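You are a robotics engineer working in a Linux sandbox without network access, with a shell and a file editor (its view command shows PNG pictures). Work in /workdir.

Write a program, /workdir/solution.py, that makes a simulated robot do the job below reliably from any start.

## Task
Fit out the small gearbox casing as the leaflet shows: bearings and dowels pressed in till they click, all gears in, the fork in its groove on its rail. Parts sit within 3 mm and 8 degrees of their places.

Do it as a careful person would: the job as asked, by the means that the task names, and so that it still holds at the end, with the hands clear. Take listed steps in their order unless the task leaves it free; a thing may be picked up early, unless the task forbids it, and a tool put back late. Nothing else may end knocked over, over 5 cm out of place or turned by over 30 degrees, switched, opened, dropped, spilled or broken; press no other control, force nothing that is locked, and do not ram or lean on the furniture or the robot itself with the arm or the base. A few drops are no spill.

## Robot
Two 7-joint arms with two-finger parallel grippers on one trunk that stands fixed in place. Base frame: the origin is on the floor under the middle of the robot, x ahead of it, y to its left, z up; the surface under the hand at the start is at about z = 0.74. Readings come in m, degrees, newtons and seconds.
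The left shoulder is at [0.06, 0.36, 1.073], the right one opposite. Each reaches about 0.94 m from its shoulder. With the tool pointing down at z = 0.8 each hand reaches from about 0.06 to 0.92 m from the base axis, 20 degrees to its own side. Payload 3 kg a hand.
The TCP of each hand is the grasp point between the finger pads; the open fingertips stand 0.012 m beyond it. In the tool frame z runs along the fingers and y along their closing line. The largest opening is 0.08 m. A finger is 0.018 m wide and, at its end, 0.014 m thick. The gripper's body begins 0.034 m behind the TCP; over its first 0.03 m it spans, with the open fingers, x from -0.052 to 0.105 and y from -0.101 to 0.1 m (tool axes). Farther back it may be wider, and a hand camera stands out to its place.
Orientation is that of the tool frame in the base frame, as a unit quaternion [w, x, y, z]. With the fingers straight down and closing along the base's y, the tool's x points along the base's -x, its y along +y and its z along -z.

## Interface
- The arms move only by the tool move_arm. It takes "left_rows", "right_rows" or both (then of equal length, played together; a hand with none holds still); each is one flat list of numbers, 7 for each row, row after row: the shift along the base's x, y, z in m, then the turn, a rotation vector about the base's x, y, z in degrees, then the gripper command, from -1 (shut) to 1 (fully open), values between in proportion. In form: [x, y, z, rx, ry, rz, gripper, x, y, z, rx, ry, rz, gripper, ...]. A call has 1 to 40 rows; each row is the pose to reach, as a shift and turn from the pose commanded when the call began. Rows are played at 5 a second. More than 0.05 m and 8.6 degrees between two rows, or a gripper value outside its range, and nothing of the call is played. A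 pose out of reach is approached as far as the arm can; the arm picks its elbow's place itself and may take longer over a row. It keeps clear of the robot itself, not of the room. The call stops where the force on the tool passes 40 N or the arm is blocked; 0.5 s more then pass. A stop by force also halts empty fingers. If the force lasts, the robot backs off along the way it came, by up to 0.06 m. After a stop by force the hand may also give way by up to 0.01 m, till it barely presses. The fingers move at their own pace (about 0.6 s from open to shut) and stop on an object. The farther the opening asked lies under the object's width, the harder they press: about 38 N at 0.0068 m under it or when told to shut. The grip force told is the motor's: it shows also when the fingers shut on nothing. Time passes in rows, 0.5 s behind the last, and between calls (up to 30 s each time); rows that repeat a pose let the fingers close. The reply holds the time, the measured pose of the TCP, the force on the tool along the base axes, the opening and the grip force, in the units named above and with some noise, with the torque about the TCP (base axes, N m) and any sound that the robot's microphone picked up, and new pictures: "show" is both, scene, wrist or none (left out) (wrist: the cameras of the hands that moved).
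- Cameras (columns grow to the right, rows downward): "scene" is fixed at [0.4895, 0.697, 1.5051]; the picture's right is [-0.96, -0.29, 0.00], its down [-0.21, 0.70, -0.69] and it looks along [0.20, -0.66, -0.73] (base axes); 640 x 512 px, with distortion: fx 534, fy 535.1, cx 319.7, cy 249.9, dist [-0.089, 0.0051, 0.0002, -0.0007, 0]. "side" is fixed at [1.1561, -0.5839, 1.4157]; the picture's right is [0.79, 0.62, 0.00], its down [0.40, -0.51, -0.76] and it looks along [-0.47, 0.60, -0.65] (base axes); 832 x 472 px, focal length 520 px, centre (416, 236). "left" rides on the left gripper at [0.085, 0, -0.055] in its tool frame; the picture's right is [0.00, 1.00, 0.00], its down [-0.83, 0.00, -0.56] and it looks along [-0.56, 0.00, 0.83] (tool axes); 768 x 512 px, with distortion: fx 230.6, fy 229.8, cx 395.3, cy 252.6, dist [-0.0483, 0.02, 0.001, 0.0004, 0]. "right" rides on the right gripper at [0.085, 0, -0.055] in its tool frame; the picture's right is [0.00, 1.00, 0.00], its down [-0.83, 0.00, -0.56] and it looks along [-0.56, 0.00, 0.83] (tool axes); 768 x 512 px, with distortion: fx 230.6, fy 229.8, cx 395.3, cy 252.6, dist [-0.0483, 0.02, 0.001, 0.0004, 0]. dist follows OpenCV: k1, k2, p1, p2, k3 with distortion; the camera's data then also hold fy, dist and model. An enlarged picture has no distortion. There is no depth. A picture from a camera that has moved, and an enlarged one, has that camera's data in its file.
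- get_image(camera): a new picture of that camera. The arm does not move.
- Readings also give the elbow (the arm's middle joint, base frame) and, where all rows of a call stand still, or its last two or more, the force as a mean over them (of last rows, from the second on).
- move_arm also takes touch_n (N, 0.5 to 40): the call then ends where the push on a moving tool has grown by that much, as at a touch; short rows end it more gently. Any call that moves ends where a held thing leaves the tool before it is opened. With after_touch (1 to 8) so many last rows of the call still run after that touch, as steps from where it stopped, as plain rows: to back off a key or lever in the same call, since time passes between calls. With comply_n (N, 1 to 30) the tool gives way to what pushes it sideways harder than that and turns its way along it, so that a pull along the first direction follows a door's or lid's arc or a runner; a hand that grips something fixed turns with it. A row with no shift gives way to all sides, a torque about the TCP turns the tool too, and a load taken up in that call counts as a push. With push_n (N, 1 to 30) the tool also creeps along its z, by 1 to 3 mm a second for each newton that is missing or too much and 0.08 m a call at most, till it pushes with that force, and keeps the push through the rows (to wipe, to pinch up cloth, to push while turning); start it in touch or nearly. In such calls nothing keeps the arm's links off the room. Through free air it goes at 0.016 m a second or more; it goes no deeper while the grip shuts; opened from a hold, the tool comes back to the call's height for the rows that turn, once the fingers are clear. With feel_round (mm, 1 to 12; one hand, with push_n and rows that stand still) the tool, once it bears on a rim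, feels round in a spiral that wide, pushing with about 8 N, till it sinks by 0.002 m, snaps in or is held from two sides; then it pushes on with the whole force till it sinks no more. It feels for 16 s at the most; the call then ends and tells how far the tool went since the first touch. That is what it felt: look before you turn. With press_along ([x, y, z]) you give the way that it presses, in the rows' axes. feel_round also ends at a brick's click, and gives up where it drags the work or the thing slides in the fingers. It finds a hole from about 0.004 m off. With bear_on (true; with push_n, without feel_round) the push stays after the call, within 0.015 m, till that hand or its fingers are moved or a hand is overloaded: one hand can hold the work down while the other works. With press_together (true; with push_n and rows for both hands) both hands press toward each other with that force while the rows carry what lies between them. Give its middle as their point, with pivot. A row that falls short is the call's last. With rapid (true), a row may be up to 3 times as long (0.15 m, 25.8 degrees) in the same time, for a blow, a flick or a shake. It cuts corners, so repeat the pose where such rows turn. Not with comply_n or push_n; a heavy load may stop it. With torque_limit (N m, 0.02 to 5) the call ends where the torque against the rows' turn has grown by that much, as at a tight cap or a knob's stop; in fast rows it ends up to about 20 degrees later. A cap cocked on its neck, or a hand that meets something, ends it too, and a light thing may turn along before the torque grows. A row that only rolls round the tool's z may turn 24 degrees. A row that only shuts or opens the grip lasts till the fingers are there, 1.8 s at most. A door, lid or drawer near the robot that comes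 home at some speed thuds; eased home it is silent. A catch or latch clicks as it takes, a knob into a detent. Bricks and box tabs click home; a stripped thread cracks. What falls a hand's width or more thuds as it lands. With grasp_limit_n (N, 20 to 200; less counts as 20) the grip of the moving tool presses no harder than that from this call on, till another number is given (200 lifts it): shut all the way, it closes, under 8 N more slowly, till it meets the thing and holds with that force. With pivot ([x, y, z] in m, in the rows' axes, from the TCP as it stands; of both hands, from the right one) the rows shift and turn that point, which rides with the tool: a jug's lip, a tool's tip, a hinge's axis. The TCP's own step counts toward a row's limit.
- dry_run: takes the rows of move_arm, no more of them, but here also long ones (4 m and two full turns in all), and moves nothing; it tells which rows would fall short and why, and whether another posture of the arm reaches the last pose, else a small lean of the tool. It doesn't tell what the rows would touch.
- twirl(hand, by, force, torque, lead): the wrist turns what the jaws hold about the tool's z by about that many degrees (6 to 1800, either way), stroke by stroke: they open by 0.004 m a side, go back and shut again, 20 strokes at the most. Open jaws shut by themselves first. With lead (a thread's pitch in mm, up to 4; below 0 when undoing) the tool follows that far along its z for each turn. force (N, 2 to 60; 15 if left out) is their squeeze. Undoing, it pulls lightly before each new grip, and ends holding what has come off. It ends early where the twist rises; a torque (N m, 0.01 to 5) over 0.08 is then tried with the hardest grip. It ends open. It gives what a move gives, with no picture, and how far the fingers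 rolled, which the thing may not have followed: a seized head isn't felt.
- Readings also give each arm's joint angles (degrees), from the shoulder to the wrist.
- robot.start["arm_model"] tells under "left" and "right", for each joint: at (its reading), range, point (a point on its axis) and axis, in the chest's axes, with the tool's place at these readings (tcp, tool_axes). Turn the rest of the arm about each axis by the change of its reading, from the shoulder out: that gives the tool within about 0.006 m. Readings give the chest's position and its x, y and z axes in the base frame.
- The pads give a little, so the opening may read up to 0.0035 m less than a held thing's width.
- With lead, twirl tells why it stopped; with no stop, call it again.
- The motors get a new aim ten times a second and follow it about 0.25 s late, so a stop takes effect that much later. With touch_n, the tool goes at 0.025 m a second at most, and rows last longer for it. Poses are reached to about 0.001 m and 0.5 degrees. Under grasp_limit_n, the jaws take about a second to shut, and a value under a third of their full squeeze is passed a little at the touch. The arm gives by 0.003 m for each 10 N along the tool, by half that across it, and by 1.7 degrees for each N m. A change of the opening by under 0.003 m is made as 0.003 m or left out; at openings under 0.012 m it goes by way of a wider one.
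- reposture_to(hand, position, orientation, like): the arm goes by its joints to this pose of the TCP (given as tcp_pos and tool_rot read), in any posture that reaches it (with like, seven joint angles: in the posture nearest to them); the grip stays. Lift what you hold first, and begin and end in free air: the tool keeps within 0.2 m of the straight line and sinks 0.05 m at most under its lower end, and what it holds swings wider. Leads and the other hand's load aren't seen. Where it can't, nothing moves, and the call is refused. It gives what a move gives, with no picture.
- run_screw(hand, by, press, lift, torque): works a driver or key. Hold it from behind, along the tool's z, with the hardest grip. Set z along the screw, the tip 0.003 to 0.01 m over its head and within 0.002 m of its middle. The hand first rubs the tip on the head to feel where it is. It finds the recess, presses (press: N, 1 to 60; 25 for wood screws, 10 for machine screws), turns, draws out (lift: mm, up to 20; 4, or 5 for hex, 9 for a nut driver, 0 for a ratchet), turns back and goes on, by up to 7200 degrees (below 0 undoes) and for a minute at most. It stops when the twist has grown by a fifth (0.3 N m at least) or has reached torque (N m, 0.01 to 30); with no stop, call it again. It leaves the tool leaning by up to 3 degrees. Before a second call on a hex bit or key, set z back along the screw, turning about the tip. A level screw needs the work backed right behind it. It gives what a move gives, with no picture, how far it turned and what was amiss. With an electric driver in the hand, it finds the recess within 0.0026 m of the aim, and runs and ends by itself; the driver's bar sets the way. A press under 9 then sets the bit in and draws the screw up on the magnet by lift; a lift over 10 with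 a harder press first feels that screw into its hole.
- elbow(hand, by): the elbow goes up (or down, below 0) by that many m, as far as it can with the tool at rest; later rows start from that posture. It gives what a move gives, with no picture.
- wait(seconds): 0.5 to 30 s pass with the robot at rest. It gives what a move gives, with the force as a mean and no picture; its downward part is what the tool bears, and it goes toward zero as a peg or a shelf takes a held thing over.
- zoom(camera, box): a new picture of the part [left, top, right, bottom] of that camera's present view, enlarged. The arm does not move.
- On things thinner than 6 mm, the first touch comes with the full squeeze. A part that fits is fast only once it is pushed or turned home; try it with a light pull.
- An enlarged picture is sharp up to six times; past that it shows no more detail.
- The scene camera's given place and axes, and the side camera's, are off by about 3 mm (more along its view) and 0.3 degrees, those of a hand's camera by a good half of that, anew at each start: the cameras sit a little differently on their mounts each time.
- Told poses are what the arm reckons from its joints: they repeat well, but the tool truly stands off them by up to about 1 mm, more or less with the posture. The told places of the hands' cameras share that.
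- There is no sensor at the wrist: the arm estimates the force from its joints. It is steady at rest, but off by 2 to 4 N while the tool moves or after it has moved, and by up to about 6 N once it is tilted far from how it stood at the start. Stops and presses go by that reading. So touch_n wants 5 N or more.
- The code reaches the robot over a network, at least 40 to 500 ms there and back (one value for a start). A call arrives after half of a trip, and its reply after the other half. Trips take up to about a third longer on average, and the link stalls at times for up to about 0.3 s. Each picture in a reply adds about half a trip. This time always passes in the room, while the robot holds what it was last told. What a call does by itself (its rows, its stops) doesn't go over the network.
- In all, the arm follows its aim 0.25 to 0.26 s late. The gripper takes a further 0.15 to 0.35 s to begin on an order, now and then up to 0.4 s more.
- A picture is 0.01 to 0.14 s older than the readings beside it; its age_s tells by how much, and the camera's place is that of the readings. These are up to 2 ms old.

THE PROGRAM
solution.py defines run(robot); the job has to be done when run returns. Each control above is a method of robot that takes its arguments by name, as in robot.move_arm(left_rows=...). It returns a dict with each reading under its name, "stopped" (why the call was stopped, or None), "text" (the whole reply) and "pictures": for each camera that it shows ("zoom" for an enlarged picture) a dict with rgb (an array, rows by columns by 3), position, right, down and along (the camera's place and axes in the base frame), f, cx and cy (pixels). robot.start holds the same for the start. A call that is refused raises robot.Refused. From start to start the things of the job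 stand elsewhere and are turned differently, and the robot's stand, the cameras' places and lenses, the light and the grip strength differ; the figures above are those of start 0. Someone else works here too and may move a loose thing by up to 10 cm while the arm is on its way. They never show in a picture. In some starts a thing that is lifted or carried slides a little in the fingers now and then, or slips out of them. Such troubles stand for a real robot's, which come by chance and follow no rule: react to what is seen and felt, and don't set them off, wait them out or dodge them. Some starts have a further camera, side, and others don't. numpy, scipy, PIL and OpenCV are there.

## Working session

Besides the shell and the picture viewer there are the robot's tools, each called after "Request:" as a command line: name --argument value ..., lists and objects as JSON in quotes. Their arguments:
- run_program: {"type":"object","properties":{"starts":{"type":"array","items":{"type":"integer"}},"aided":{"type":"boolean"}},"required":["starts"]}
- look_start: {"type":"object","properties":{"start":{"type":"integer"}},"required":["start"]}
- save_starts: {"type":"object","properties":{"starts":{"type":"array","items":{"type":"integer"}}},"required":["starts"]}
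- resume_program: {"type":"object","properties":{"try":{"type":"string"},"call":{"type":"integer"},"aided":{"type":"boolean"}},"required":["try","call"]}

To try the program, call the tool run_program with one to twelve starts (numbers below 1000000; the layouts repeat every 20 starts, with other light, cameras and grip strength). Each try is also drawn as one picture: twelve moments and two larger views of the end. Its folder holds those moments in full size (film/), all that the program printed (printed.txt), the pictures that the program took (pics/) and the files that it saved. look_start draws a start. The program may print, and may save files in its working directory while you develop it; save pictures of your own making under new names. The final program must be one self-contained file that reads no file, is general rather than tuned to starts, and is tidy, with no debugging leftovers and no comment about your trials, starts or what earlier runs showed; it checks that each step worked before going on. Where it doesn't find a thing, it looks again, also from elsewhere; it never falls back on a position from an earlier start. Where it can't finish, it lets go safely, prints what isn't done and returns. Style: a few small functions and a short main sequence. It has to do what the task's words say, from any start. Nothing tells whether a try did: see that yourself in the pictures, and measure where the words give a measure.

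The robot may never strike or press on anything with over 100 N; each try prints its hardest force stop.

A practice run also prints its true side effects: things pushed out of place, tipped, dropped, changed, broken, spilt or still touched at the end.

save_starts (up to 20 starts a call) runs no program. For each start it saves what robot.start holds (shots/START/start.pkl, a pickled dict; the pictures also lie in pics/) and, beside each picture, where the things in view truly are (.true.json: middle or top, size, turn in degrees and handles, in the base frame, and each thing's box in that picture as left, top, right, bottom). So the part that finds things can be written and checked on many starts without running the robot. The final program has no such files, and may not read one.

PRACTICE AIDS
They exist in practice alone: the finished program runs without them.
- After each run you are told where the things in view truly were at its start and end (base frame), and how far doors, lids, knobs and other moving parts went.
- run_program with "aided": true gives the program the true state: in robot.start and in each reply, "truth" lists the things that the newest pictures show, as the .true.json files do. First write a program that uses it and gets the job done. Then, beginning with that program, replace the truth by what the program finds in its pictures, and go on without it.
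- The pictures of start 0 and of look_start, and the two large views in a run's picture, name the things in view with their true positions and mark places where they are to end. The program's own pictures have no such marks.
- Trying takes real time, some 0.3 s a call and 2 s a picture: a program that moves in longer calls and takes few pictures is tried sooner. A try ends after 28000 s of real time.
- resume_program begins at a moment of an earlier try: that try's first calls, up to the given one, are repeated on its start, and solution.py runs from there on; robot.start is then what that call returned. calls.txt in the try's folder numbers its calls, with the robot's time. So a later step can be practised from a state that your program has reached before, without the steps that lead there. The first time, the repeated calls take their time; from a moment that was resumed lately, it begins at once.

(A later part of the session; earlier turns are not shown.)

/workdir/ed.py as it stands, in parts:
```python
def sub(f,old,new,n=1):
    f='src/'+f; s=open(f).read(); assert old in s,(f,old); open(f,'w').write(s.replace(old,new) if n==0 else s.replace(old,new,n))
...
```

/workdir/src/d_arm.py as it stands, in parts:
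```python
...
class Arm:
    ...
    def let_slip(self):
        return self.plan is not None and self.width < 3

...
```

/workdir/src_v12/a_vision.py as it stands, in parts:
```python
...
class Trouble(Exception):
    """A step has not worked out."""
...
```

```bash
cd /workdir && cp -r src src_v13 && cat src/a_vision.py src/b_models.py
```

```text
"""Fits out the small gearbox casing. Lengths are in mm and angles in degrees, in the base frame."""
import contextlib
import functools
import itertools
import re
from typing import NamedTuple

import cv2
import numpy as np
from scipy.spatial.transform import Rotation

UP = np.array([0.0, 0.0, 1.0])
CAMERA_AT = np.array([85.0, 0.0, -55.0])
CAMERA_AXES = Rotation.from_matrix([[0, 1, 0], [-0.82693, 0, -0.56231], [-0.56231, 0, 0.82693]]).as_matrix()


def unit(v):
    return v / np.maximum(np.linalg.norm(v, axis=-1, keepdims=True), 1e-9)


def turn(rotvec):
    return Rotation.from_rotvec(np.array(rotvec, float), degrees=True).as_matrix()


def leaning(heading, tilt):
    """The rotation that tilts z toward that heading."""
    return turn(heading * UP) @ turn((0, tilt, 0))


def apart(a, b):
    """The distance of two points, seen from above."""
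    return float(np.hypot(a[0] - b[0], a[1] - b[1]))


class Trouble(Exception):
    """A step has not worked out."""


class Pose:
    """A rigid placement; calling it maps local points to the outer frame."""

    def __init__(self, pos=(0, 0, 0), rot=np.eye(3)):
        self.pos, self.rot = np.array(pos, float), np.array(rot, float)

    def __call__(self, pts):
        return np.asarray(pts, float) @ self.rot.T + self.pos

    def __mul__(self, other):
        return Pose(self(other.pos), self.rot @ other.rot)

    def inv(self):
        return Pose(-self.pos @ self.rot, self.rot.T)

    def shifted(self, by):
        return Pose(self.pos + by, self.rot)

    def raised(self, by):
        return self.shifted(by * UP)

    def angle_to(self, other):
        return float(np.degrees(Rotation.from_matrix(self.rot.T @ other.rot).magnitude()))

    @property
    def yaw(self):
        return float(np.degrees(np.arctan2(self.rot[1, 0], self.rot[0, 0])))

    @property
    def axis(self):
        return self.rot[:, 2]

    @property
    def heading(self):
        return float(np.degrees(np.arctan2(self.rot[1, 2], self.rot[0, 2])))

    @property
    def tilt(self):
        return float(np.degrees(np.arccos(np.clip(self.rot[2, 2], -1, 1))))


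def circle(r, z, weight=1, dark=0, x=0, y=0):
    """Edge samples: rows of point, tangent, weight and dark side (1 inside, -1 outside, 0 either)."""
    a = np.linspace(0, 2 * np.pi, int(np.clip(3 * r, 16, 64)), endpoint=False)
    c, s, one = np.cos(a), np.sin(a), np.ones_like(a)
    return np.c_[x + r * c, y + r * s, z * one, -s, c, 0 * a, weight * one, dark * one]


def line(a, b, weight=1, dark=0, step=2):
    a, b = np.array(a, float), np.array(b, float)
    n = max(1, round(np.linalg.norm(b - a) / step))
    return np.c_[a + np.outer((np.arange(n) + 0.5) / n, b - a), np.tile([*unit(b - a), weight, dark], (n, 1))]


def spaced(first, last, step):
    return np.linspace(first, last, 1 + int(np.ceil(abs(last - first) / step)))


def disc(radius, z, step, filled):
    return np.array([(r * np.cos(a), r * np.sin(a), z) for r in (spaced(0, radius, step) if filled else [radius])
                     for a in spaced(0, 2 * np.pi, step / max(r, 0.1))])


def placed(edges, pose):
    return np.c_[pose(edges[:, :3]), edges[:, 3:6] @ pose.rot.T, edges[:, 6:]]


def contrast(change, dark):
    """How much a change of log colour looks like an edge with that dark side."""
    r, g, b = change[..., 0], change[..., 1], change[..., 2]
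    mean = (r + g + b) / 3
    return np.sqrt(mean ** 2 + (r - g) ** 2 + (b - g) ** 2) * (mean * dark >= 0)


class View:
    """A picture without distortion and the camera that took it."""

    def __init__(self, picture, eye_fix=np.zeros(3)):
        self.rgb = np.ascontiguousarray(picture['rgb'])
        self.f, self.centre = picture['f'], np.array([picture['cx'], picture['cy']])
        self.axes = Rotation.from_matrix([picture[k] for k in ('right', 'down', 'along')]).as_matrix()
        rot = self.axes.T @ CAMERA_AXES
        self.tool = Pose(1000 * np.array(picture['position']) - rot @ CAMERA_AT, rot)
        self.eye = self.tool(CAMERA_AT + eye_fix)
        self.log = np.log(self.rgb.astype(np.float32) + 20)
        self.blurs = {}

    def project(self, pts):
        q = (pts - self.eye) @ self.axes.T
        return (self.centre + self.f * q[..., :2] / np.maximum(q[..., 2:], 1)).astype(np.float32)

    def scale(self, point):
        """Pixels for each mm at that point."""
        return self.f / max((point - self.eye) @ self.axes[2], 1)

    def shows(self, pts):
        uv = self.project(pts)
        return np.all((uv > 3) & (uv < np.array(self.rgb.shape[1::-1]) - 4), axis=-1)

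    def ground_point(self, uv, z):
        ray = np.append((np.array(uv) - self.centre) / self.f, 1) @ self.axes
        return self.eye + ray * (z - self.eye[2]) / min(ray[2], -1e-3)

    def blurred(self, sigma):
        level = max(0, round(2 * np.log2(sigma / 0.8)))
        if level not in self.blurs:
            self.blurs[level] = cv2.GaussianBlur(self.log, (0, 0), 0.8 * 2 ** (level / 2))
        return self.blurs[level]

    def colours(self):
        """How grey, red and bronze each pixel is, as against the wood around."""
        r, g, b = cv2.split(cv2.GaussianBlur(np.log(self.rgb.astype(np.float32) + 3), (0, 0), 1.2))
        warm = r - b - np.percentile((r - b)[::4, ::4], 70)
        red = np.clip((r - 2 * g + b - 0.3) / 0.3, 0, 1)
        dark = np.clip((np.median(g[::4, ::4]) - g - 0.6) / 0.3, 0, 0.5) * (1 - red)
        yellow = np.clip((g - b - np.median((g - b)[::4, ::4]) - 0.3) / 0.3, 0, 1) * (1 - red)
        return {'grey': np.maximum(np.clip((-warm - 0.13) / 0.15, 0, 1), dark), 'red': red,
                'bronze': np.maximum(yellow, np.clip((g - np.log(205)) / 0.1, 0, 1), dtype=np.float32)}

    def sample(self, image, pts):
        return cv2.remap(image, self.project(pts), None, cv2.INTER_LINEAR, borderMode=cv2.BORDER_REPLICATE)

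    def lengths(self, edges):
        """What share of its length each edge sample shows."""
        return np.linalg.norm(np.cross(edges[:, 3:6], unit(edges[:, :3] - self.eye)), axis=1)

    def find_edges(self, edges, reach):
        """For each edge sample: the way across it, how far off the picture's edge lies, and its clearness."""
        pts, tangents = edges[:, :3], edges[:, 3:6]
        across = unit(np.cross(pts - self.eye, tangents))
        scale = self.scale(pts.mean(0))
        step = max(reach / 5, 0.5 / scale)
        offsets = np.arange(-12, 13) * step
        blurred = self.blurred(0.8 * step * scale)
        rays = pts[:, None] + offsets[:, None] * across[:, None]
        profile = sum(self.sample(blurred, rays + k * tangents[:, None]) for k in (-0.4, 0, 0.4)) / 3
        slope = contrast(profile[:, 2:] - profile[:, :-2], edges[:, 7:])
        before, here, after = slope[:, :-2], slope[:, 1:-1], slope[:, 2:]
        clear = here / (here + 0.06) * (here >= before) * (here >= after)
        best = np.arange(len(pts)), (clear * np.exp(-0.5 * (offsets[2:-2] / (6 * step)) ** 2)).argmax(1)
        nudge = 0.5 * (before - after)[best] / np.minimum((before - 2 * here + after)[best], -1e-6)
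        return across, offsets[2:-2][best[1]] + step * np.clip(nudge, -1, 1), clear[best]

    def agreement(self, edges):
        """For each edge sample: the way across it, and how well the picture bears it out."""
        across, off, clear = self.find_edges(edges, 0.8)
        return across, clear / (1 + (off * edges[:, 6] / max(0.4, 0.7 / self.scale(edges[:, :3].mean(0)))) ** 2)

    def sweep(self, edges, reach):
        """The shift across the line of sight, within reach, that lays the edge samples best on the picture."""
        if len(edges) == 0:
            return np.zeros(3)
        middle = edges[:, :3].mean(0)
        step = max(reach / 10, 0.3)
        sight = unit(middle - self.eye)
        side = unit(np.cross(self.axes[1], sight))
        shifts = np.mgrid[-reach:reach + 0.01:step, -reach:reach + 0.01:step].reshape(2, -1).T
        shifts = shifts @ np.array([side, np.cross(sight, side)])
        across = step * 0.8 * unit(np.cross(edges[:, :3] - self.eye, edges[:, 3:6]))
        blurred = self.blurred(0.6 * step * self.scale(middle))
        pts = edges[:, :3] + shifts[:, None]
        slope = contrast(self.sample(blurred, pts + across) - self.sample(blurred, pts - across), edges[:, 7])
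        return shifts[(slope / (slope + 0.25) @ edges[:, 6]).argmax()]

    def unscreened(self, samples, screens):
        """The samples that are in the picture and not behind one of the screens."""
        samples = samples[self.shows(samples[:, :3])]
        for screen, at in screens:
            samples = samples[~screen.hides(at.inv()(samples[:, :3]), at.inv()(self.eye))]
        return samples

    def visible(self, shape, pose, screens=()):
        return self.unscreened(placed(shape.outline(pose.inv()(self.eye)), pose), screens)

    def plainness(self, shape, pose, screens):
        """1 if the shape's bare faces look bare where they are seen squarely; down to 0 if they show edges."""
        eye = pose.inv()(self.eye)
        faces = shape.faces[np.abs(unit(eye - shape.faces)[:, 2]) > 0.55]
        pts = self.unscreened(pose(faces[~shape.hides(faces, eye)]), screens)[None]
        if pts.size < 90:
            return 1
        blurred = self.blurred(0.6 * self.scale(pose.pos))
        slopes = [contrast(self.sample(blurred, pts + a) - self.sample(blurred, pts - a), 0) for a in self.axes[:2]]
        return np.clip(2.2 - 4 * np.mean(np.hypot(*slopes) > 0.25), 0, 1)


class Shape:
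    """Upright cylinders (radius, foot, top, edge weight, x, y) with further edges drawn on them.

    Its bare faces are level rings (inner radius, outer radius, height).
    """

    def __init__(self, solids, marks=(), dark=0, faces=()):
        self.solids = np.array([(*s, 0, 0)[:6] for s in solids], float)
        self.dark = dark
        rims = [circle(r, z, w, 0, x, y) for r, *ends, w, x, y in self.solids if w for z in ends]
        self.edges = np.vstack([*rims, *marks])
        rings = [circle(r, z)[:, :3] for *radii, z in faces for r in spaced(*radii, 4)]
        self.faces = np.vstack([np.zeros((0, 3)), *rings])
        self.height = self.solids[:, 2].max()
        self.skin = np.vstack([circle(r, z, x=x, y=y)[:, :3] for r, foot, top, _, x, y in self.solids
                               for z in np.linspace(foot, top, 2 + int((top - foot) / 6))])

    def cloud(self, step):
        """Points all over the surface, about a step apart."""
        return np.vstack([(x, y, 0) + disc(r, z, step, filled=z in (foot, top)) for r, foot, top, _, x, y in self.solids
                          for z in spaced(foot, top, step)])

    def hides(self, pts, eye):
        r, foot, top, _, x, y = self.solids.T[:, :, None]
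        dx, dy, dz = (eye - pts).T + 1e-9
        px, py = pts[:, 0] - x, pts[:, 1] - y
        one, other = (foot + 0.1 - pts[:, 2]) / dz, (top - 0.1 - pts[:, 2]) / dz
        enter, leave = np.maximum(np.minimum(one, other), 0), np.minimum(np.maximum(one, other), 1)
        t = np.clip(-(px * dx + py * dy) / (dx * dx + dy * dy), enter, leave)
        return ((enter < leave) & (np.hypot(px + t * dx, py + t * dy) < r - 0.15)).any(0)

    def outline(self, eye):
        edges = [self.edges]
        for r, foot, top, weight, x, y in self.solids:
            away = np.hypot(eye[0] - x, eye[1] - y)
            if weight and away > r and top - foot > 3:
                for side in (-1, 1):
                    a = np.arctan2(eye[1] - y, eye[0] - x) + side * np.arccos(r / away)
                    at = x + r * np.cos(a), y + r * np.sin(a)
                    edges.append(line((*at, foot), (*at, top), weight, side * self.dark))
        edges = np.vstack(edges)
        return edges[~self.hides(edges[:, :3], eye)]


def fit(views, shape, pose, spread, frame=None, screens=(), reaches=(1.2, 0.7, 0.4, 0.3)):
    """Refines a pose on the pictures' edges; spread says how far it may be off along and about the frame's axes.

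    Returns the pose and the share of the shape's edges that the pictures bear out.
    """
    frame = frame or Pose(pose((0, 0, shape.height / 2)))
    now, x = pose, np.zeros(6)
    for reach in reaches:
        rows = []
        for view in views:
            edges = view.visible(shape, now, screens)
            if len(edges) > 5:
                across, off, clear = view.find_edges(edges, reach)
                lever = np.radians(np.cross(edges[:, :3] - frame.pos, across))
                slopes = np.c_[across @ frame.rot, lever @ frame.rot]
                blur = max(0.5 * reach, 0.7 / view.scale(frame.pos))
                rows.append(np.c_[slopes, off + slopes @ x, clear, edges[:, 6], blur / edges[:, 6]])
        if not rows:
            return pose, 0
        rows = np.vstack(rows)
        slopes, (off, clear, weight, slack) = rows[:, :6], rows[:, 6:].T
        for _ in range(5):
            agree = clear / (1 + ((off - slopes @ x) / slack) ** 2)
            weighted = slopes.T * agree / (2 * slack) ** 2
            x = np.linalg.solve(weighted @ slopes + np.diag(1 / np.square(spread)), weighted @ off)
        now = frame * Pose(x[:3], turn(x[3:])) * frame.inv() * pose
    return now, agree @ weight / weight.sum() * np.mean([view.plainness(shape, now, screens) for view in views])


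def by_quality(result):
    return result[1]


def cheapest(options):
    return min(options, key=lambda option: option[0])


class Fork(Shape):
    """The selector fork: a hub, and a two-pronged plate that points along x."""

    HALF = [(8.5, 6.2), (23.5, 11), (34.5, 20), (50, 20), (50, 15.5), (46.5, 13.3), (37, 13.3), (28.5, 6), (28.5, 0)]
    UNDER, OVER = 12.6, 17.6

    def __init__(self):
        plate = [(r, self.UNDER, self.OVER, 0, x, k * y) for r, x, y in
                 ((6, 14, 2), (7, 21, 3), (3, 29, 11), (3, 35, 15.5), (3, 41, 16.6), (3, 47, 17)) for k in (1, -1)]
        corners = self.HALF + [(x, -y) for x, y in self.HALF[-2::-1]]
        self.rim = np.vstack([line((*a, 0), (*b, 0)) for a, b in zip(corners, corners[1:])])
        super().__init__([(10.35, 0.85, 27.1, 1)] + plate,
                         [circle(6.2, 28.1), circle(5.3, 27, dark=1), circle(6.2, -0.15), circle(5.3, 0.95, dark=1)])

    def outline(self, eye):
        near, far = (self.OVER, self.UNDER) if eye[2] > self.OVER else (self.UNDER, self.OVER)
        facing = (np.cross(UP, self.rim[:, 3:6]) * (eye - self.rim[:, :3])).sum(1) > 0
        plate = np.vstack([placed(self.rim, Pose(near * UP)), placed(self.rim[facing], Pose(far * UP))])
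        return np.vstack([super().outline(eye), plate[~self.hides(plate[:, :3], eye)]])


class Kind:
    """A kind of part.

    Its colour shows at the core's rings (radius, height, x). A good fit from afar reaches the usual quality. It can
    rest at the tilts given; after a fall also at the odd ones, or rolled about its x axis (tilt, roll). It is gripped
    with the TCP at that height on its axis, where it has that width.
    """

    def __init__(self, name, shape, colour, core, usual, tilts, odd_tilts, grip, width, fill=0.7, two_way=False,
                 rolled=()):
        self.name, self.shape, self.colour, self.usual = name, shape, colour, usual
        self.rests, self.odd_rests = ([turn((0, tilt, 0)) for tilt in own] for own in (tilts, odd_tilts))
        self.odd_rests += [turn((0, tilt, 0)) @ turn((roll, 0, 0)) for tilt, roll in rolled]
        self.grip, self.width, self.fill, self.two_way = grip, width, fill, two_way
        self.core = np.vstack([circle(r, z, x=x)[::3, :3] for r, z, x in [(*c, 0)[:3] for c in core]])
        self.rim = shape.skin[np.hypot(*shape.skin[:, :2].T).argmax()]
        self.cloud = shape.cloud(1.5)
        self.size, self.flat = np.ptp(self.cloud, axis=0).max(), shape.height < width

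    def likeness(self, quality, pose, view):
        """A fit's quality as against the usual. Less is asked of a shaft seen from the side: it mirrors the wood."""
        sideways = 1 - (unit(pose(self.core.mean(0)) - view.eye) @ pose.axis) ** 2
        return quality / self.usual / (1 - 0.22 * sideways * (self in (LAYSHAFT, DRIVE_SHAFT)))


BIG_BEARING = Kind(
    'red bearing',
    Shape([(19.96, 0.8, 11, 0.6)], [circle(16.5, 11.1), circle(12, 11.25), circle(8.5, 11.25), circle(19.2, 12, 0.6)]),
    'red', core=[(14.2, 11.2)], usual=0.62, tilts=(0, 22, 45), odd_tilts=(68, 90),
    grip=17.5, width=40, fill=0.4, two_way=True)
SMALL_BEARING = Kind(
    'small bearing',
    Shape([(15.95, 0.7, 9, 0.6)],
          [circle(13, 9.05, dark=1), circle(9, 9.25, dark=-1), circle(6, 9.25), circle(15.2, 10.05, 0.6)]),
    'grey', core=[(11, 9.2)], usual=0.6, tilts=(0, 22, 45), odd_tilts=(68, 90),
    grip=16.5, width=32, fill=0.4, two_way=True)
MAGNET = Kind(
    'ring magnet', Shape([(10.93, 0.8, 9.25, 1)], [circle(4.4, 9.25)], dark=1),
    'grey', core=[(8, 10)], usual=0.64, tilts=(0, 30), odd_tilts=(60, 90), grip=14.5, width=22, two_way=True)
REVERSE_GEAR = Kind(
    'reverse gear', Shape([(17, 0, 12, 0.3)], [circle(13, 12, dark=-1), circle(7.9, 12, dark=1), circle(5.3, 12)]),
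    'grey', core=[(6.6, 12), (15, 12)], usual=0.68, tilts=(0, 22, 45), odd_tilts=(68, 90),
    grip=14.5, width=33.5, fill=0.4, two_way=True)
WHEEL = Kind(
    'final drive wheel',
    Shape([(8.1, 0, 19, 1), (11.5, 19, 22.5, 1), (39.3, 23.8, 37.9, 0.3), (12.95, 38.6, 47.2, 1),
           (9.03, 48.5, 70.5, 0.7)], [circle(8.15, 72, 0.7)], faces=[(18, 34, 38.6), (16, 34, 23.3)]),
    'grey', core=[(20, 37), (34, 37)], usual=0.53, tilts=(0, 18, 38), odd_tilts=(9, 28, 55, 72, 90, 112, 134),
    grip=66, width=18, fill=0.6)
LAYSHAFT = Kind(
    'layshaft',
    Shape([(5.6, 1.3, 20.5, 1), (8.4, 20.25, 22, 1), (13, 22.5, 39, 0.3), (29.3, 42.5, 53.1, 0.3),
           (6.97, 53.8, 74.4, 1)], [circle(4.55, 0.3), circle(6.15, 75.7)], faces=[(11, 24, 54.6), (18, 24, 41.4)]),
    'grey', core=[(13, 50), (25, 44)], usual=0.51, tilts=(0, 20, 60), odd_tilts=(10, 33, 47, 75, 90, 114, 134),
    grip=70, width=14, fill=0.52)
DRIVE_SHAFT = Kind(
    'drive shaft',
    Shape([(5.6, 0, 19, 1), (8.5, 19, 39, 1), (16.9, 39, 53.9, 0.3), (9, 54, 59, 0), (17.95, 59.5, 62.9, 1),
           (12.5, 63, 72, 0.5), (17.95, 71.9, 75.1, 1), (7.47, 76.5, 100.5, 0.7)], [circle(6.65, 101.8, 0.7)]),
    'grey', core=[(12, 74), (3, 62), (3, 90)], usual=0.44, tilts=(0, 86), odd_tilts=(15, 30, 45, 60, 73, 100),
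    grip=93, width=15, fill=0.5)
FORK = Kind(
    'selector fork', Fork(),
    'bronze', core=[(7, 26), (5, 16, 20), (1, 16, 26)], usual=0.55, tilts=(0, 18, 34), odd_tilts=(-18, -36, 55),
    grip=24, width=21, fill=0.5, rolled=((-16, 90), (-16, -90)))
RAIL = Kind(
    'selector rail', Shape([(5, 1, 88.9, 1)], [circle(3.9, 0), circle(3.9, 90.4)]),
    'grey', core=[(2, 89)], usual=0.5, tilts=(0, 90), odd_tilts=(15, 30, 45, 60, 75), grip=86, width=10, two_way=True)
DOWEL = Kind(
    'dowel', Shape([(4.9, 0.95, 21.05, 1)], [circle(3.9, 0), circle(3.9, 22)], dark=1),
    'grey', core=[(2, 6), (2, 16)], usual=0.55, tilts=(0, 90), odd_tilts=(30, 60), grip=18, width=10, two_way=True)
PRONGS = Shape(FORK.shape.solids[:1] * (1, 1, 1, 0, 1, 1), [
    line((x0, k * (y0 + side), Fork.OVER), (x1, k * (y1 + side), Fork.OVER), step=1)
    for k in (1, -1) for side in (-2, 2)
    for x0, y0, x1, y1 in ((12, 4, 26, 8.5), (26, 8.5, 35.7, 16.6), (35.7, 16.6, 47, 16.6))])
SHAFTS, RODS = (WHEEL, LAYSHAFT, DRIVE_SHAFT), (RAIL, DOWEL)

# The casing's frame lies on the table under the middle bearing seat, with y toward the big seat.
TABLE_Z = 740.0
BIG_SEAT, MIDDLE_SEAT, THIRD_SEAT = (0, 51.9), (0, -0.05), (0, -46.15)
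RAIL_BOSS, POST, PIN = (0, -88.2), (34.03, -46.2), (-42.95, -22.1)
NEAR_BOSS, FAR_BOSS, RIBS = (-55.95, -104.15), (62.15, 85.7), [(-48, -95), (52, 80)]
LUGS = [(-75.8, -17.8), (-64, 42.35), (-40.3, 97.55), (17.15, 110.4), (69.6, 8.3), (71.4, -52.3), (36, -102.05),
        (-17.4, -119.2), (-59.4, -74.75)]
WALL = [(-71, -25), (-66, 10), (-58, 55), (-45, 82), (-20, 100), (5, 105), (28, 96), (45, 75), (53, 45), (60, 0),
        (66, -35), (58, -62), (30, -98), (10, -116), (-8, -118), (-25, -104), (-56, -66), (-68, -45)]
RINGS = [(BIG_SEAT, 20.25), (MIDDLE_SEAT, 16.27), (THIRD_SEAT, 16.27)]
CASING = Shape(
    [(9.5, 12, 71.3, 0, *RAIL_BOSS), (8, 12, 60.4, 0, *POST), (4.8, 60, 78, 0, *POST), (3.6, 28, 40, 0, *PIN)]
    + [(9.5, 12, 55.2, 0, *at) for at in (NEAR_BOSS, FAR_BOSS)] + [(6.5, 12, 55.5, 0, *at) for at in LUGS]
    + [(6, 12, 52, 0, *at) for at in RIBS] + [(r + 4, 20, 36, 0, *at) for at, r in RINGS],
    [circle(r, z, weight, dark, *at) for places, z, outer, inner in (
        (LUGS, 55.65, 6.55, 3.1), ([NEAR_BOSS, FAR_BOSS], 55.3, 9.45, 5.33), ([RAIL_BOSS], 71.35, 9.5, 5.25))
     for at in places for r, weight, dark in ((outer, 0.7, 0), (inner, 1, 1))]
    + [circle(r + more, 36.2, weight, 0, *at) for at, r in RINGS for more, weight in ((0, 0.8), (4.05, 0.5))]
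    + [circle(4.05, 78.6, 1, 0, *POST), circle(2.9, 40.25, 1, 0, *PIN)])
# The table's x and y limits. Then the same, with the height of the top, for the board and what is fixed on it.
TABLE = (-238, 400, -580, 590)
FIXTURES = [(-165, 95, -325, 315, 12), (-135, 65, 135, 305, 33), (-140, -50, -295, -255, 20),
            (50.5, 59.5, -284.5, -275.5, 26)]


class Seat(NamedTuple):
    """A place for a part in the casing's frame.

    The part's foot enters at the mouth's height and comes to rest at the foot's. A press fit then goes further in.
    """

    name: str
    kind: Kind
    at: tuple
    foot: float
    mouth: float
    press: float = 0

    @property
    def pose(self):
        return Pose((*self.at, self.foot), turn(90 * UP))

    @property
    def entry(self):
        return np.array([*self.at, self.mouth])


JOB = [Seat('red bearing', BIG_BEARING, BIG_SEAT, 28.7, 36.2, press=0.7),
       Seat('middle bearing', SMALL_BEARING, MIDDLE_SEAT, 30.7, 36.2, press=0.7),
       Seat('third bearing', SMALL_BEARING, THIRD_SEAT, 30.7, 36.2, press=0.7),
       Seat('ring magnet', MAGNET, PIN, 28, 40.2),
       Seat('final drive wheel', WHEEL, BIG_SEAT, 21.5, 40),
       Seat('layshaft', LAYSHAFT, MIDDLE_SEAT, 21.5, 40),
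       Seat('reverse gear', REVERSE_GEAR, POST, 60.6, 78.6),
       Seat('drive shaft', DRIVE_SHAFT, THIRD_SEAT, 21.5, 40),
       Seat('selector fork', FORK, RAIL_BOSS, 71.8, 79),
       Seat('selector rail', RAIL, RAIL_BOSS, 32, 100),
       Seat('far dowel', DOWEL, FAR_BOSS, 49.3, 55.3, press=3.3),
       Seat('near dowel', DOWEL, NEAR_BOSS, 49.3, 55.3, press=3.3)]
# The holes in the board's blocks, and the places where a part can be stood to take it anew.
HOLES = [Seat('wheel hole', WHEEL, (-90, 250), 13.5, 33), Seat('rail hole', RAIL, (-95, 160), 12, 33)]
HOLES += [Seat('shaft hole', kind, at, 13.5, 33) for kind in (LAYSHAFT, DRIVE_SHAFT) for at in ((15, 170), (25, 260))]
STANDS = HOLES + [Seat('near boss', DOWEL, NEAR_BOSS, 49.3, 55.3)]
HOLES += [Seat('dowel hole', DOWEL, (x, -275), 12, 20) for x in (-70, -120)]


def in_casing(pts, margin=0):
    """Which of these points of the casing's frame lie within its wall, seen from above."""
    corners = np.array(WALL, float)
    sides = unit(np.roll(corners, -1, 0) - corners)
    offsets = pts[..., None, :2] - corners
    return (sides[:, 0] * offsets[..., 1] - sides[:, 1] * offsets[..., 0] < margin).all(-1)


def on_table(point):
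    """Whether that point of the casing's frame is over the table."""
    x0, x1, y0, y1 = TABLE
    return x0 < point[0] < x1 and y0 < point[1] < y1


def ground(casing, pts):
    """The height of what is fixed under these points."""
    local = casing.inv()(pts)
    x, y = local[..., 0], local[..., 1]
    height = 20.0 * in_casing(local)
    for x0, x1, y0, y1, top in FIXTURES:
        height = np.maximum(height, top * ((x0 <= x) & (x <= x1) & (y0 <= y) & (y <= y1)))
    return casing.pos[2] + height


class Blocks:
    """The board and what is fixed on it, as a shape that hides what stands down in its holes."""

    @staticmethod
    def hides(pts, _):
        return pts[:, 2] < ground(Pose(), pts) - 3


class Leaflet:
    """The leaflet on its stand, as a wedge. Its frame lies before the middle of its front edge, with x to the back."""

    DEPTH, HALF, TOP, LEAN, MARGIN = 193, 210, 265, 0.57, 5

    @classmethod
    def cloud(cls):
        x, y = np.mgrid[0:cls.DEPTH:1.5, -cls.HALF:cls.HALF:1.5].reshape(2, -1)
        return np.c_[x, y, np.minimum(x / cls.LEAN + 3, cls.TOP)]

    @classmethod
    def hides(cls, pts, eye):
        x, y, z = (pts + np.linspace(0, 1, 30)[:, None, None] ** 2 * (eye - pts)).T
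        return ((cls.LEAN * z + cls.MARGIN < x) & (x < cls.DEPTH) & (np.abs(y) < cls.HALF) & (z < cls.TOP)).any(1)

    @classmethod
    def border(cls, inward):
        """Points along the front edge and up the sides of its face, that far in from them."""
        front = [(inward * cls.LEAN, y, inward) for y in spaced(10 - cls.HALF, cls.HALF - 10, 20)]
        sides = [(z * cls.LEAN, k * (cls.HALF - inward), z) for z in range(10, 70, 10) for k in (1, -1)]
        return np.array(front + sides) + (cls.MARGIN, 0, 0)


def box_points(x0, x1, y1, z0, z1, step):
    """Points on the sides and the far end of a box in the tool frame that reaches from y = 0 to y1."""
    box = np.stack(np.meshgrid(spaced(x0, x1, step), spaced(0, y1, step), spaced(z0, z1, step)), -1).reshape(-1, 3)
    return box[((box == (x0, y1, z1)) | (box == (x1, y1, z1))).any(1)]


@functools.cache
def hand_points(opening):
    """Points on the hand in the tool frame: tapering fingers, body, the box on it, camera, its bracket and wrist."""
    finger = box_points(-9, 9, 14.5, -34, 12, 3)
    finger[:, 1] = opening / 2 + finger[:, 1] * (1 + (12 - finger[:, 2]) / 55)
    half = np.vstack([finger, box_points(-23, 23, 101, -110, -34, 10), box_points(-52, -23, 35, -110, -42, 10),
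                      box_points(60, 105, 25, -90, -47, 10), box_points(23, 60, 20, -110, -60, 10),
                      box_points(-48, 48, 40, -260, -80, 16)])
    return np.vstack([half, half * (1, -1, 1)])


@functools.cache
def hand_screen(opening):
    """The hand as a shape that hides things from its camera."""
    tip = [(4.5, -6, 11, x, out) for out in (4, 10.5) for x in (-5, 5)]
    finger = tip + [(11, -22, -6, 0, 13), (11, -36, -22, 0, 17)]
    return Shape([(r, z0, z1, 0, x, k * (opening / 2 + out)) for k in (1, -1) for r, z0, z1, x, out in finger]
                 + [(24, -110, -34, 0, 0, y) for y in range(-80, 81, 20)], [circle(1, 0)])
```

```bash
cd /workdir && cat src/d_arm.py; python lg.py 045 150 | head -80
```

```text
DOWN = np.diag([-1.0, 1, -1])
ZOOM_WIDE, ZOOM_FINGERS = (175, 28, 615, 321), (245, 250, 545, 450)
PLAIN_POSTURE = [-18, -40, 0, 162, 0, 58, -18]
JOINT_MARGINS = [(35, 25, 35, 42, 35, 35, 35), (35, 25, 35, 12, 35, 35, 35)]
STRETCHED_ELBOW = 24
# Edges of a fully open finger's pad, in the tool frame, and their dark sides.
PAD_EDGES = [((8.25, 49.75, 7.68), (8.34, 49.71, -4.73), -1), ((7.12, 48.39, -5.64), (-8.31, 48.32, -5.69), -1),
             ((-9.4, 47.31, -5.32), (-9.06, 40.38, -5.28), -1), ((8.2, 47.74, 10.01), (8.13, 39.44, 9.81), 1)]


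def tool_rot(coords):
    """The tool's axes from the last three of: x, y, z, lean about x and y, and yaw."""
    coords = np.asarray(coords, float)
    return turn(coords[..., 3:] * (1, 1, 0)) @ turn(coords[..., 5:] * UP) @ DOWN


class Ear:
    """Tells whether a press fit has clicked home, and how many have popped loose without clicking again."""

    def __init__(self):
        self.clicked, self.loosened = False, 0

    def listen(self, reply):
        for sound in re.findall('snap|click|pop', ' '.join(re.findall('heard:.*', reply['text']))):
            self.clicked = sound != 'pop'
            self.loosened = max(0, self.loosened + (-1 if self.clicked else 1))


class Arm:
    """One arm: its readings, motions, camera, and how comfortably it reaches a pose."""

    def __init__(self, robot, side, ear):
        self.robot, self.side, self.sign, self.ear = robot, side, 1 if side == 'left' else -1, ear
        model = robot.start['arm_model'][side]
        chest = Pose(1000 * np.array(robot.start['chest position']), np.transpose(robot.start['chest axes']))
        self.joints = list(zip(np.array(model['axis']) @ chest.rot.T, chest(1000 * np.array(model['point']))))
        self.zero, self.limits = np.array(model['at']), np.array(model['range']).T
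        self.limits[0, 3] = STRETCHED_ELBOW
        self.home = chest * Pose(1000 * np.array(model['tcp']), np.transpose(model['tool_axes']))
        self.shoulder = self.joints[0][1]
        self.rest = Pose(self.shoulder + (300, 100 * self.sign, -50), DOWN)
        self.lens = robot.get_image(camera=side)['pictures'][side]
        self.biases = [View(self.lens).tool.pos - 1000 * np.array(robot.start[side + '_tcp_pos'])]
        self.eye_fix, self.opening, self.plan, self.shunned = np.zeros(3), 80.0, None, []
        self.read(robot.start)

    def read(self, reply, aim=None):
        """Takes in the readings. They are coarser than the arm's moves, so an aim that they bear out is kept."""
        own = {name.removeprefix(self.side + '_'): value for name, value in reply.items()}
        self.told, self.angles, self.force = 1000 * np.array(own['tcp_pos']), own['joint angles'], own['ft_force']
        self.width, self.squeeze = 1000 * own['grip_width'], own['grasp_force']
        self.pose = Pose(self.told + np.median(self.biases[-9:], 0),
                         Rotation.from_quat(np.roll(own['tool_rot'], -1)).as_matrix())
        if aim and np.linalg.norm(aim.pos - self.pose.pos) < 1 and not reply['stopped']:
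            self.pose.pos = aim.pos
        if aim and aim.angle_to(self.pose) < 1.3:
            self.pose.rot = aim.rot
        self.fell_short = 'out of reach' in reply['text']
        if aim and self.fell_short:
            self.shunned.append(aim)
        self.ear.listen(reply)
        self.reply = reply  #D

    def coords(self, pose):
        """Position, lean and yaw of a tool pose, with the yaw counted within the wrist's range."""
        across = np.cross(-UP, pose.axis)
        lean = unit(across) * np.degrees(np.arctan2(np.linalg.norm(across), -pose.axis[2]))
        yaw = Pose(rot=turn(-lean) @ pose.rot @ DOWN).yaw
        middle = self.middle_yaw(pose.pos)
        return np.array([*pose.pos, *lean[:2], middle + (yaw - middle + 180) % 360 - 180])

    def middle_yaw(self, pos):
        out = pos - self.shoulder
        return np.degrees(np.arctan2(out[..., 1], out[..., 0])) - 45 * self.sign

    def forward(self, angles):
        """The TCP, the tool's axes and the Jacobian for each row of joint angles."""
        rot, pos, axes, points = np.tile(np.eye(3), (len(angles), 1, 1)), np.zeros(3), [], []
        for (axis, point), angle in zip(self.joints, (angles - self.zero).T):
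            axes.append(rot @ axis)
            points.append(rot @ point + pos)
            rot = rot @ turn(np.outer(angle, axis))
            pos = points[-1] - rot @ point
        tcp = rot @ self.home.pos + pos
        return tcp, rot @ self.home.rot, np.dstack([np.cross(axes, tcp - points) / 300, axes]).transpose(1, 2, 0)

    def rehearse(self, goals, height=TABLE_Z + 180, starts=None, angles=None):
        """Works out the way up to a height, across and down to each goal, with the joints moving as little as may be.

        Gives each way's strain, which is 0 where the joints keep well off their limits and far over 1 out of reach, and
        the joint angles at its end.
        """
        first, last = np.broadcast_arrays(*(np.array([self.coords(p) for p in poses])
                                            for poses in (starts or [self.pose], goals)))
        angles = np.zeros((len(last), 7)) + (self.angles if angles is None else angles)
        up, across = (c + np.outer(np.maximum(height - c[:, 2], 0), np.eye(6)[2]) for c in (first, last))
        legs = (first, up, 4), (up, across, 19), (across, last, 5), (last, last, 3)
        nearness = []
        for aims in np.concatenate([np.linspace(*leg)[1:] for leg in legs]):
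            tcp, rot, jacobian = self.forward(angles)
            twist = Rotation.from_matrix(tool_rot(aims) @ rot.swapaxes(1, 2)).as_rotvec()
            error = np.c_[(aims[:, :3] - tcp) / 300, twist]
            square = jacobian @ jacobian.swapaxes(1, 2) + 0.001 * np.eye(6)
            step = jacobian.swapaxes(1, 2) @ np.linalg.solve(square, error[..., None])
            angles = np.clip(angles + np.degrees(step[..., 0]), *self.limits)
            nearness.append(1 - (np.abs(angles[:, None] - self.limits) / JOINT_MARGINS).min((1, 2)))
        wound = np.abs(last[:, 5] - self.middle_yaw(last[:, :3])) / 35 - 3.9
        flipping = np.clip(np.abs(angles[:, 4]) / 45 - 1, 0, 2) * (angles[:, 5] < 25)
        strain = 6 * np.clip(np.max([nearness[-1], 2 * np.max(nearness[3:], 0) - 1, wound], 0), 0, 2) ** 3
        strain += 2 * flipping + 300 * np.clip(np.linalg.norm(error, axis=1) - 0.005, 0, 1)
        for pose in self.shunned:
            strain += np.linalg.norm((last - self.coords(pose)) / (90, 90, 90, 15, 15, 45), axis=1) < 1
        return strain, angles

    def strain(self, pose):
        return self.rehearse([pose])[0][0]

    def effort(self, pose):
        """A small cost for the way to a pose."""
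        change = self.coords(pose) - self.coords(self.pose)
        return np.linalg.norm(change[:3]) / 1500 + np.linalg.norm(change[3:]) / 400

    def way(self, start, end, step):
        """The poses after start up to end, at most a step and 7 degrees apart."""
        first, change = self.coords(start), self.coords(end) - self.coords(start)
        count = int(np.ceil(max(np.linalg.norm(change[:3]) / step, np.linalg.norm(change[3:]) / 7, 1)))
        return [Pose(c[:3], tool_rot(c)) for c in first + np.outer(np.arange(1, count + 1) / count, change)]

    def path(self, stops, step):
        return [pose for start, end in zip((self.pose, *stops), stops) for pose in self.way(start, end, step)]

    def play(self, poses, **options):
        """Plays one row for each pose; tells whether it ran to the end."""
        shifts = [(p.pos - self.pose.pos) / 1000 for p in poses]
        turns = Rotation.from_matrix([p.rot @ self.pose.rot.T for p in poses]).as_rotvec(degrees=True)
        rows = np.c_[shifts, turns, np.full(len(poses), np.clip(self.opening / 40 - 1, -1, 1))]
        reply = self.robot.move_arm(**{self.side + '_rows': rows.ravel().tolist()}, **options)
        self.read(reply, poses[-1])
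        log_play(self, poses, options)  #D
        return not reply['stopped']

    def move(self, *stops, step=40, **options):
        """Goes through these poses and comes to rest; tells whether nothing stopped it."""
        poses = self.path(stops, step) + [stops[-1]]
        return all(self.play(self.way(self.pose, poses[i], 45) + poses[i + 1:i + 18], **options)
                   for i in range(0, len(poses), 18))

    def at(self, pose, slack):
        return np.linalg.norm(pose.pos - self.pose.pos) < slack and self.pose.angle_to(pose) < slack

    def go(self, *stops, step=40):
        """Goes through these poses and takes out what error is left at the last."""
        if not self.move(*stops, step=step):
            raise Trouble('the hand was stopped on its way')
        if not self.at(stops[-1], 1) and not (self.move(stops[-1], step=10) and self.at(stops[-1], 4)):
            raise Trouble('the hand did not get where it was to go')

    def twisted(self):
        return abs(self.angles[2]) > 60

    def untwist(self):
        """Rises into free air and takes up a plain posture at the rest pose; tells whether there was a way to it."""
        if (below := self.rest.pos[2] - self.pose.pos[2]) > 10:
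            self.move(self.pose.raised(below))
        orientation = np.roll(Rotation.from_matrix(self.rest.rot).as_quat(), 1).tolist()
        if self.pose.pos[2] > TABLE_Z + 200:
            with contextlib.suppress(self.robot.Refused):
                self.read(self.robot.reposture_to(hand=self.side, position=(self.rest.pos / 1000).tolist(),
                                                  orientation=orientation, like=PLAIN_POSTURE))
        note('untwisted', self.side, self.angles)  #D
        return self.at(self.rest, 10)

    def lower(self, pose, step=2, touch=12):
        """Goes slowly till it is there or meets something; tells whether it got there."""
        free = self.force
        for _ in range(4):
            before = self.pose
            if self.move(pose, step=step, touch_n=touch) or self.at(before, 1.5) or self.let_slip():
                break
            if np.linalg.norm(np.subtract(self.force, free)) > 8:
                break
        return self.at(pose, 1.5)

    def push_down(self, force, rows=10, wiggle=0):
        """Presses down with that force, while the tool goes round a circle of that radius.

        The arm gives outward under a hard push, so that one is slanted toward the shoulder.
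        """
        ring = [self.pose.shifted(wiggle * turn(a * UP)[0]) for a in np.linspace(0, 360, rows - 2)]
        slant = 0.22 * (force > 12) * unit((self.shoulder - self.pose.pos) * (1, 1, 0))
        self.play(ring + [self.pose] * 2, push_n=float(force), press_along=unit(slant - UP).tolist())

    def let_slip(self):
        return self.plan is not None and self.width < 3

    def set_opening(self, opening):
        """Opens or shuts the fingers and waits till they are there."""
        self.opening = opening
        for _ in range(3):
            self.play([self.pose] * 2)
            if abs(self.width - opening) < 2.5 or opening == 0 and self.squeeze > 15:
                break

    def picture(self, box):
        reply = self.robot.zoom(camera=self.side, box=[float(v) for v in box])
        self.ear.listen(reply)
        view = View(reply['pictures']['zoom'], self.eye_fix)
        self.pose = view.tool
        self.biases.append(view.tool.pos - self.told)
        return view

    def look(self, pts, margin=8):
        """An enlarged picture that takes in these points."""
        seen = (self.pose.inv()(pts) - CAMERA_AT) @ CAMERA_AXES.T
        depth = np.maximum(seen[:, 2:], 10)
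        uv = (self.lens['cx'], self.lens['cy']) + self.lens['f'] * seen[:, :2] / depth
        pad, size = self.lens['f'] * margin / depth.mean(), np.array(self.lens['rgb'].shape[1::-1])
        half = np.array([1.5, 1]) * np.clip(((np.ptp(uv, axis=0) / 2 + pad) / (1.5, 1)).max(), 43, 170)
        middle = np.clip((uv.min(0) + uv.max(0)) / 2, half, size - half)
        return self.picture((*(middle - half), *(middle + half)))

    def calibrate(self):
        """Finds how the camera sits from where it sees the open fingers; tells whether it saw them well."""
        self.eye_fix = np.zeros(3)
        view = self.picture(ZOOM_FINGERS)
        pads = [placed(np.vstack([line(np.multiply(a, (1, k, 1)), np.multiply(b, (1, k, 1)), 1, k * dark, step=1.2)
                                  for a, b, dark in PAD_EDGES]), view.tool) for k in (1, -1)]
        sights = [unit(pad[:, :3].mean(0) - view.eye) for pad in pads]
        shift = np.linalg.lstsq(np.vstack([np.eye(3) - np.outer(s, s) for s in sights]),
                                np.hstack([view.sweep(pad, 6) for pad in pads]), rcond=None)[0]
        for reach in (0.6, 0.4, 0.3, 0.3):
            across, off, clear = view.find_edges(placed(np.vstack(pads), Pose(shift)), reach)
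            weight = clear / (1 + (2 * off / reach) ** 2)
            shift += np.linalg.lstsq(across * weight[:, None], off * weight, rcond=None)[0]
        self.eye_fix = -shift @ view.tool.rot
        note('calib', self.side, self.eye_fix, [w.mean() for w in np.split(weight, 2)])  #D
        return min(w.mean() for w in np.split(weight, 2)) > 0.45
## 045_start256 | All parts are fitted. | fitted 12 clock 763.8 cpu 142 calls 349
    far dowel     598 mv r 6 touch_n at (506.8 -283.3 765.4) err (0.16 -0.76 -0.05) 0.00 F (-0.30 -0.10 0.60) w 16.10 g 0.30 q [-29,29,32,146,0,5,-77] stopped in row 6
    near dowel    697 plan none
## 045_start267 | All parts are fitted. | fitted 12 clock 596.6 cpu 107 calls 354
    near dowel    521 plan none
    near dowel    524 plan none
## 045_start268 | All parts are fitted. | fitted 12 clock 808.9 cpu 155 calls 397
    reverse gear  398 mv r 18 at (673.9 -158.5 852.7) err (13.4 -101.6 -22.2) 83.27 F (0.90 -1.70 1.10) w 0.00 g 25.10 q [56,43,-43,104,38,49,-13] stopped in row 6 (ri
    reverse gear  398 !! again: the hand was stopped on its way
    reverse gear  398 !! the hand was stopped on its way
    drive shaft   476 !! again: the drive shaft met something over its seat
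    selector rai  567 mv r 18 at (529.9 140.2 941.7) err (-71.2 236.4 -22.2) 39.17 F (-0.50 0.20 -0.30) w 0.00 g 25.30 q [73,36,-32,93,22,57,37] stopped in row 6 (righ
    selector rai  567 !! again: the hand was stopped on its way
    selector rai  567 !! the hand was stopped on its way
## 045_start270 | All parts are fitted. | fitted 12 clock 625.7 cpu 86 calls 331
    third bearin  195 mv r 5 touch_n at (575.5 -140.5 789.2) err (-0.21 0.01 0.57) 0.00 F (0.40 0.40 1.00) w 30.40 g 29.90 q [10,31,12,124,-14,26,-12] stopped in row 5
    far dowel     495 plan none
## 045_start271 | All parts are fitted. | fitted 12 clock 655.3 cpu 114 calls 378
    red bearing   142 mv l 6 touch_n at (675.7 156.9 789.7) err (-0.07 0.11 0.23) 0.00 F (0.40 1.60 -0.60) w 38.10 g 32.70 q [47,47,-32,102,36,42,72] stopped in row 6 
## 045_start272 | All parts are fitted. | fitted 12 clock 653.2 cpu 134 calls 379
    red bearing   137 !! the red bearing is no longer where it was seen
## 045_start273 | All parts are fitted. | fitted 12 clock 531.8 cpu 100 calls 322
    red bearing   88 !! the red bearing is no longer where it was seen
## 045_start274 | All parts are fitted. | fitted 12 clock 809.5 cpu 167 calls 413
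    middle beari  128 mv r 16 at (514.1 -215.9 840.5) err (-110.6 -171.6 3.10) 53.35 F (-1.60 -0.90 1.50) w 0.00 g 23.30 q [10,13,7,142,-4,25,14] stopped in row 6 (rig
    middle beari  128 !! again: the hand was stopped on its way
    middle beari  128 !! the hand was stopped on its way
    middle beari  139 !! the small bearing is no longer where it was seen
    selector rai  480 mv r 18 at (528.4 115.6 937.2) err (-71.2 260.4 -25.9) 41.04 F (-0.80 0.20 1.20) w 0.00 g 23.40 q [25,31,24,98,-15,54,55] stopped in row 4 (right
    selector rai  480 !! again: the hand was stopped on its way
    selector rai  480 !! the hand was stopped on its way
## 045_start275 | All parts are fitted. | fitted 12 clock 694.7 cpu 140 calls 380
    drive shaft   376 mv l 18 at (715.7 450.7 840.0) err (89.8 301.4 -84.7) 39.91 F (-0.60 -1.50 -1.00) w 0.00 g 28.60 q [34,44,-40,110,5,25,68] stopped in row 3 (left
    drive shaft   376 !! again: the hand was stopped on its way
    drive shaft   376 !! the hand was stopped on its way
    drive shaft   458 mv l 5 push_n,feel_round,press_along at (676.9 -88.8 854.1) err (2.00 3.00 -19.0) 0.00 F (2.70 2.10 3.10) w 13.60 g 37.00 q [29,65,-9,57,67,82,58
    far dowel     544 !! the dowel is no longer where it was seen
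## 045_start276 | All parts are fitted. | fitted 12 clock 601.0 cpu 102 calls 345
## 045_start277 | All parts are fitted. | fitted 12 clock 568.2 cpu 83 calls 352
## 045_start278 | All parts are fitted. | fitted 12 clock 610.3 cpu 92 calls 351
```

```bash
cd /workdir && cat > e26.py <<'EOF'
from ed import *
sub('d_arm.py', '''            raise Trouble('the hand was stopped on its way')
''', '''            raise Trouble('the part slipped out on the way' if self.let_slip() else 'the hand was stopped on its way')
''')
EOF
python e26.py && python build.py && grep -n '.\{121,\}' src/[a-h]_*.py | grep -v '#D$'; ls runs | head -3; ls start0/pics
```

```text
2089 lines
002_start14
003_start19
004_start19
000_left.json
000_left.png
000_right.json
000_right.png
000_scene.json
000_scene.png
000_side.json
000_side.png
```

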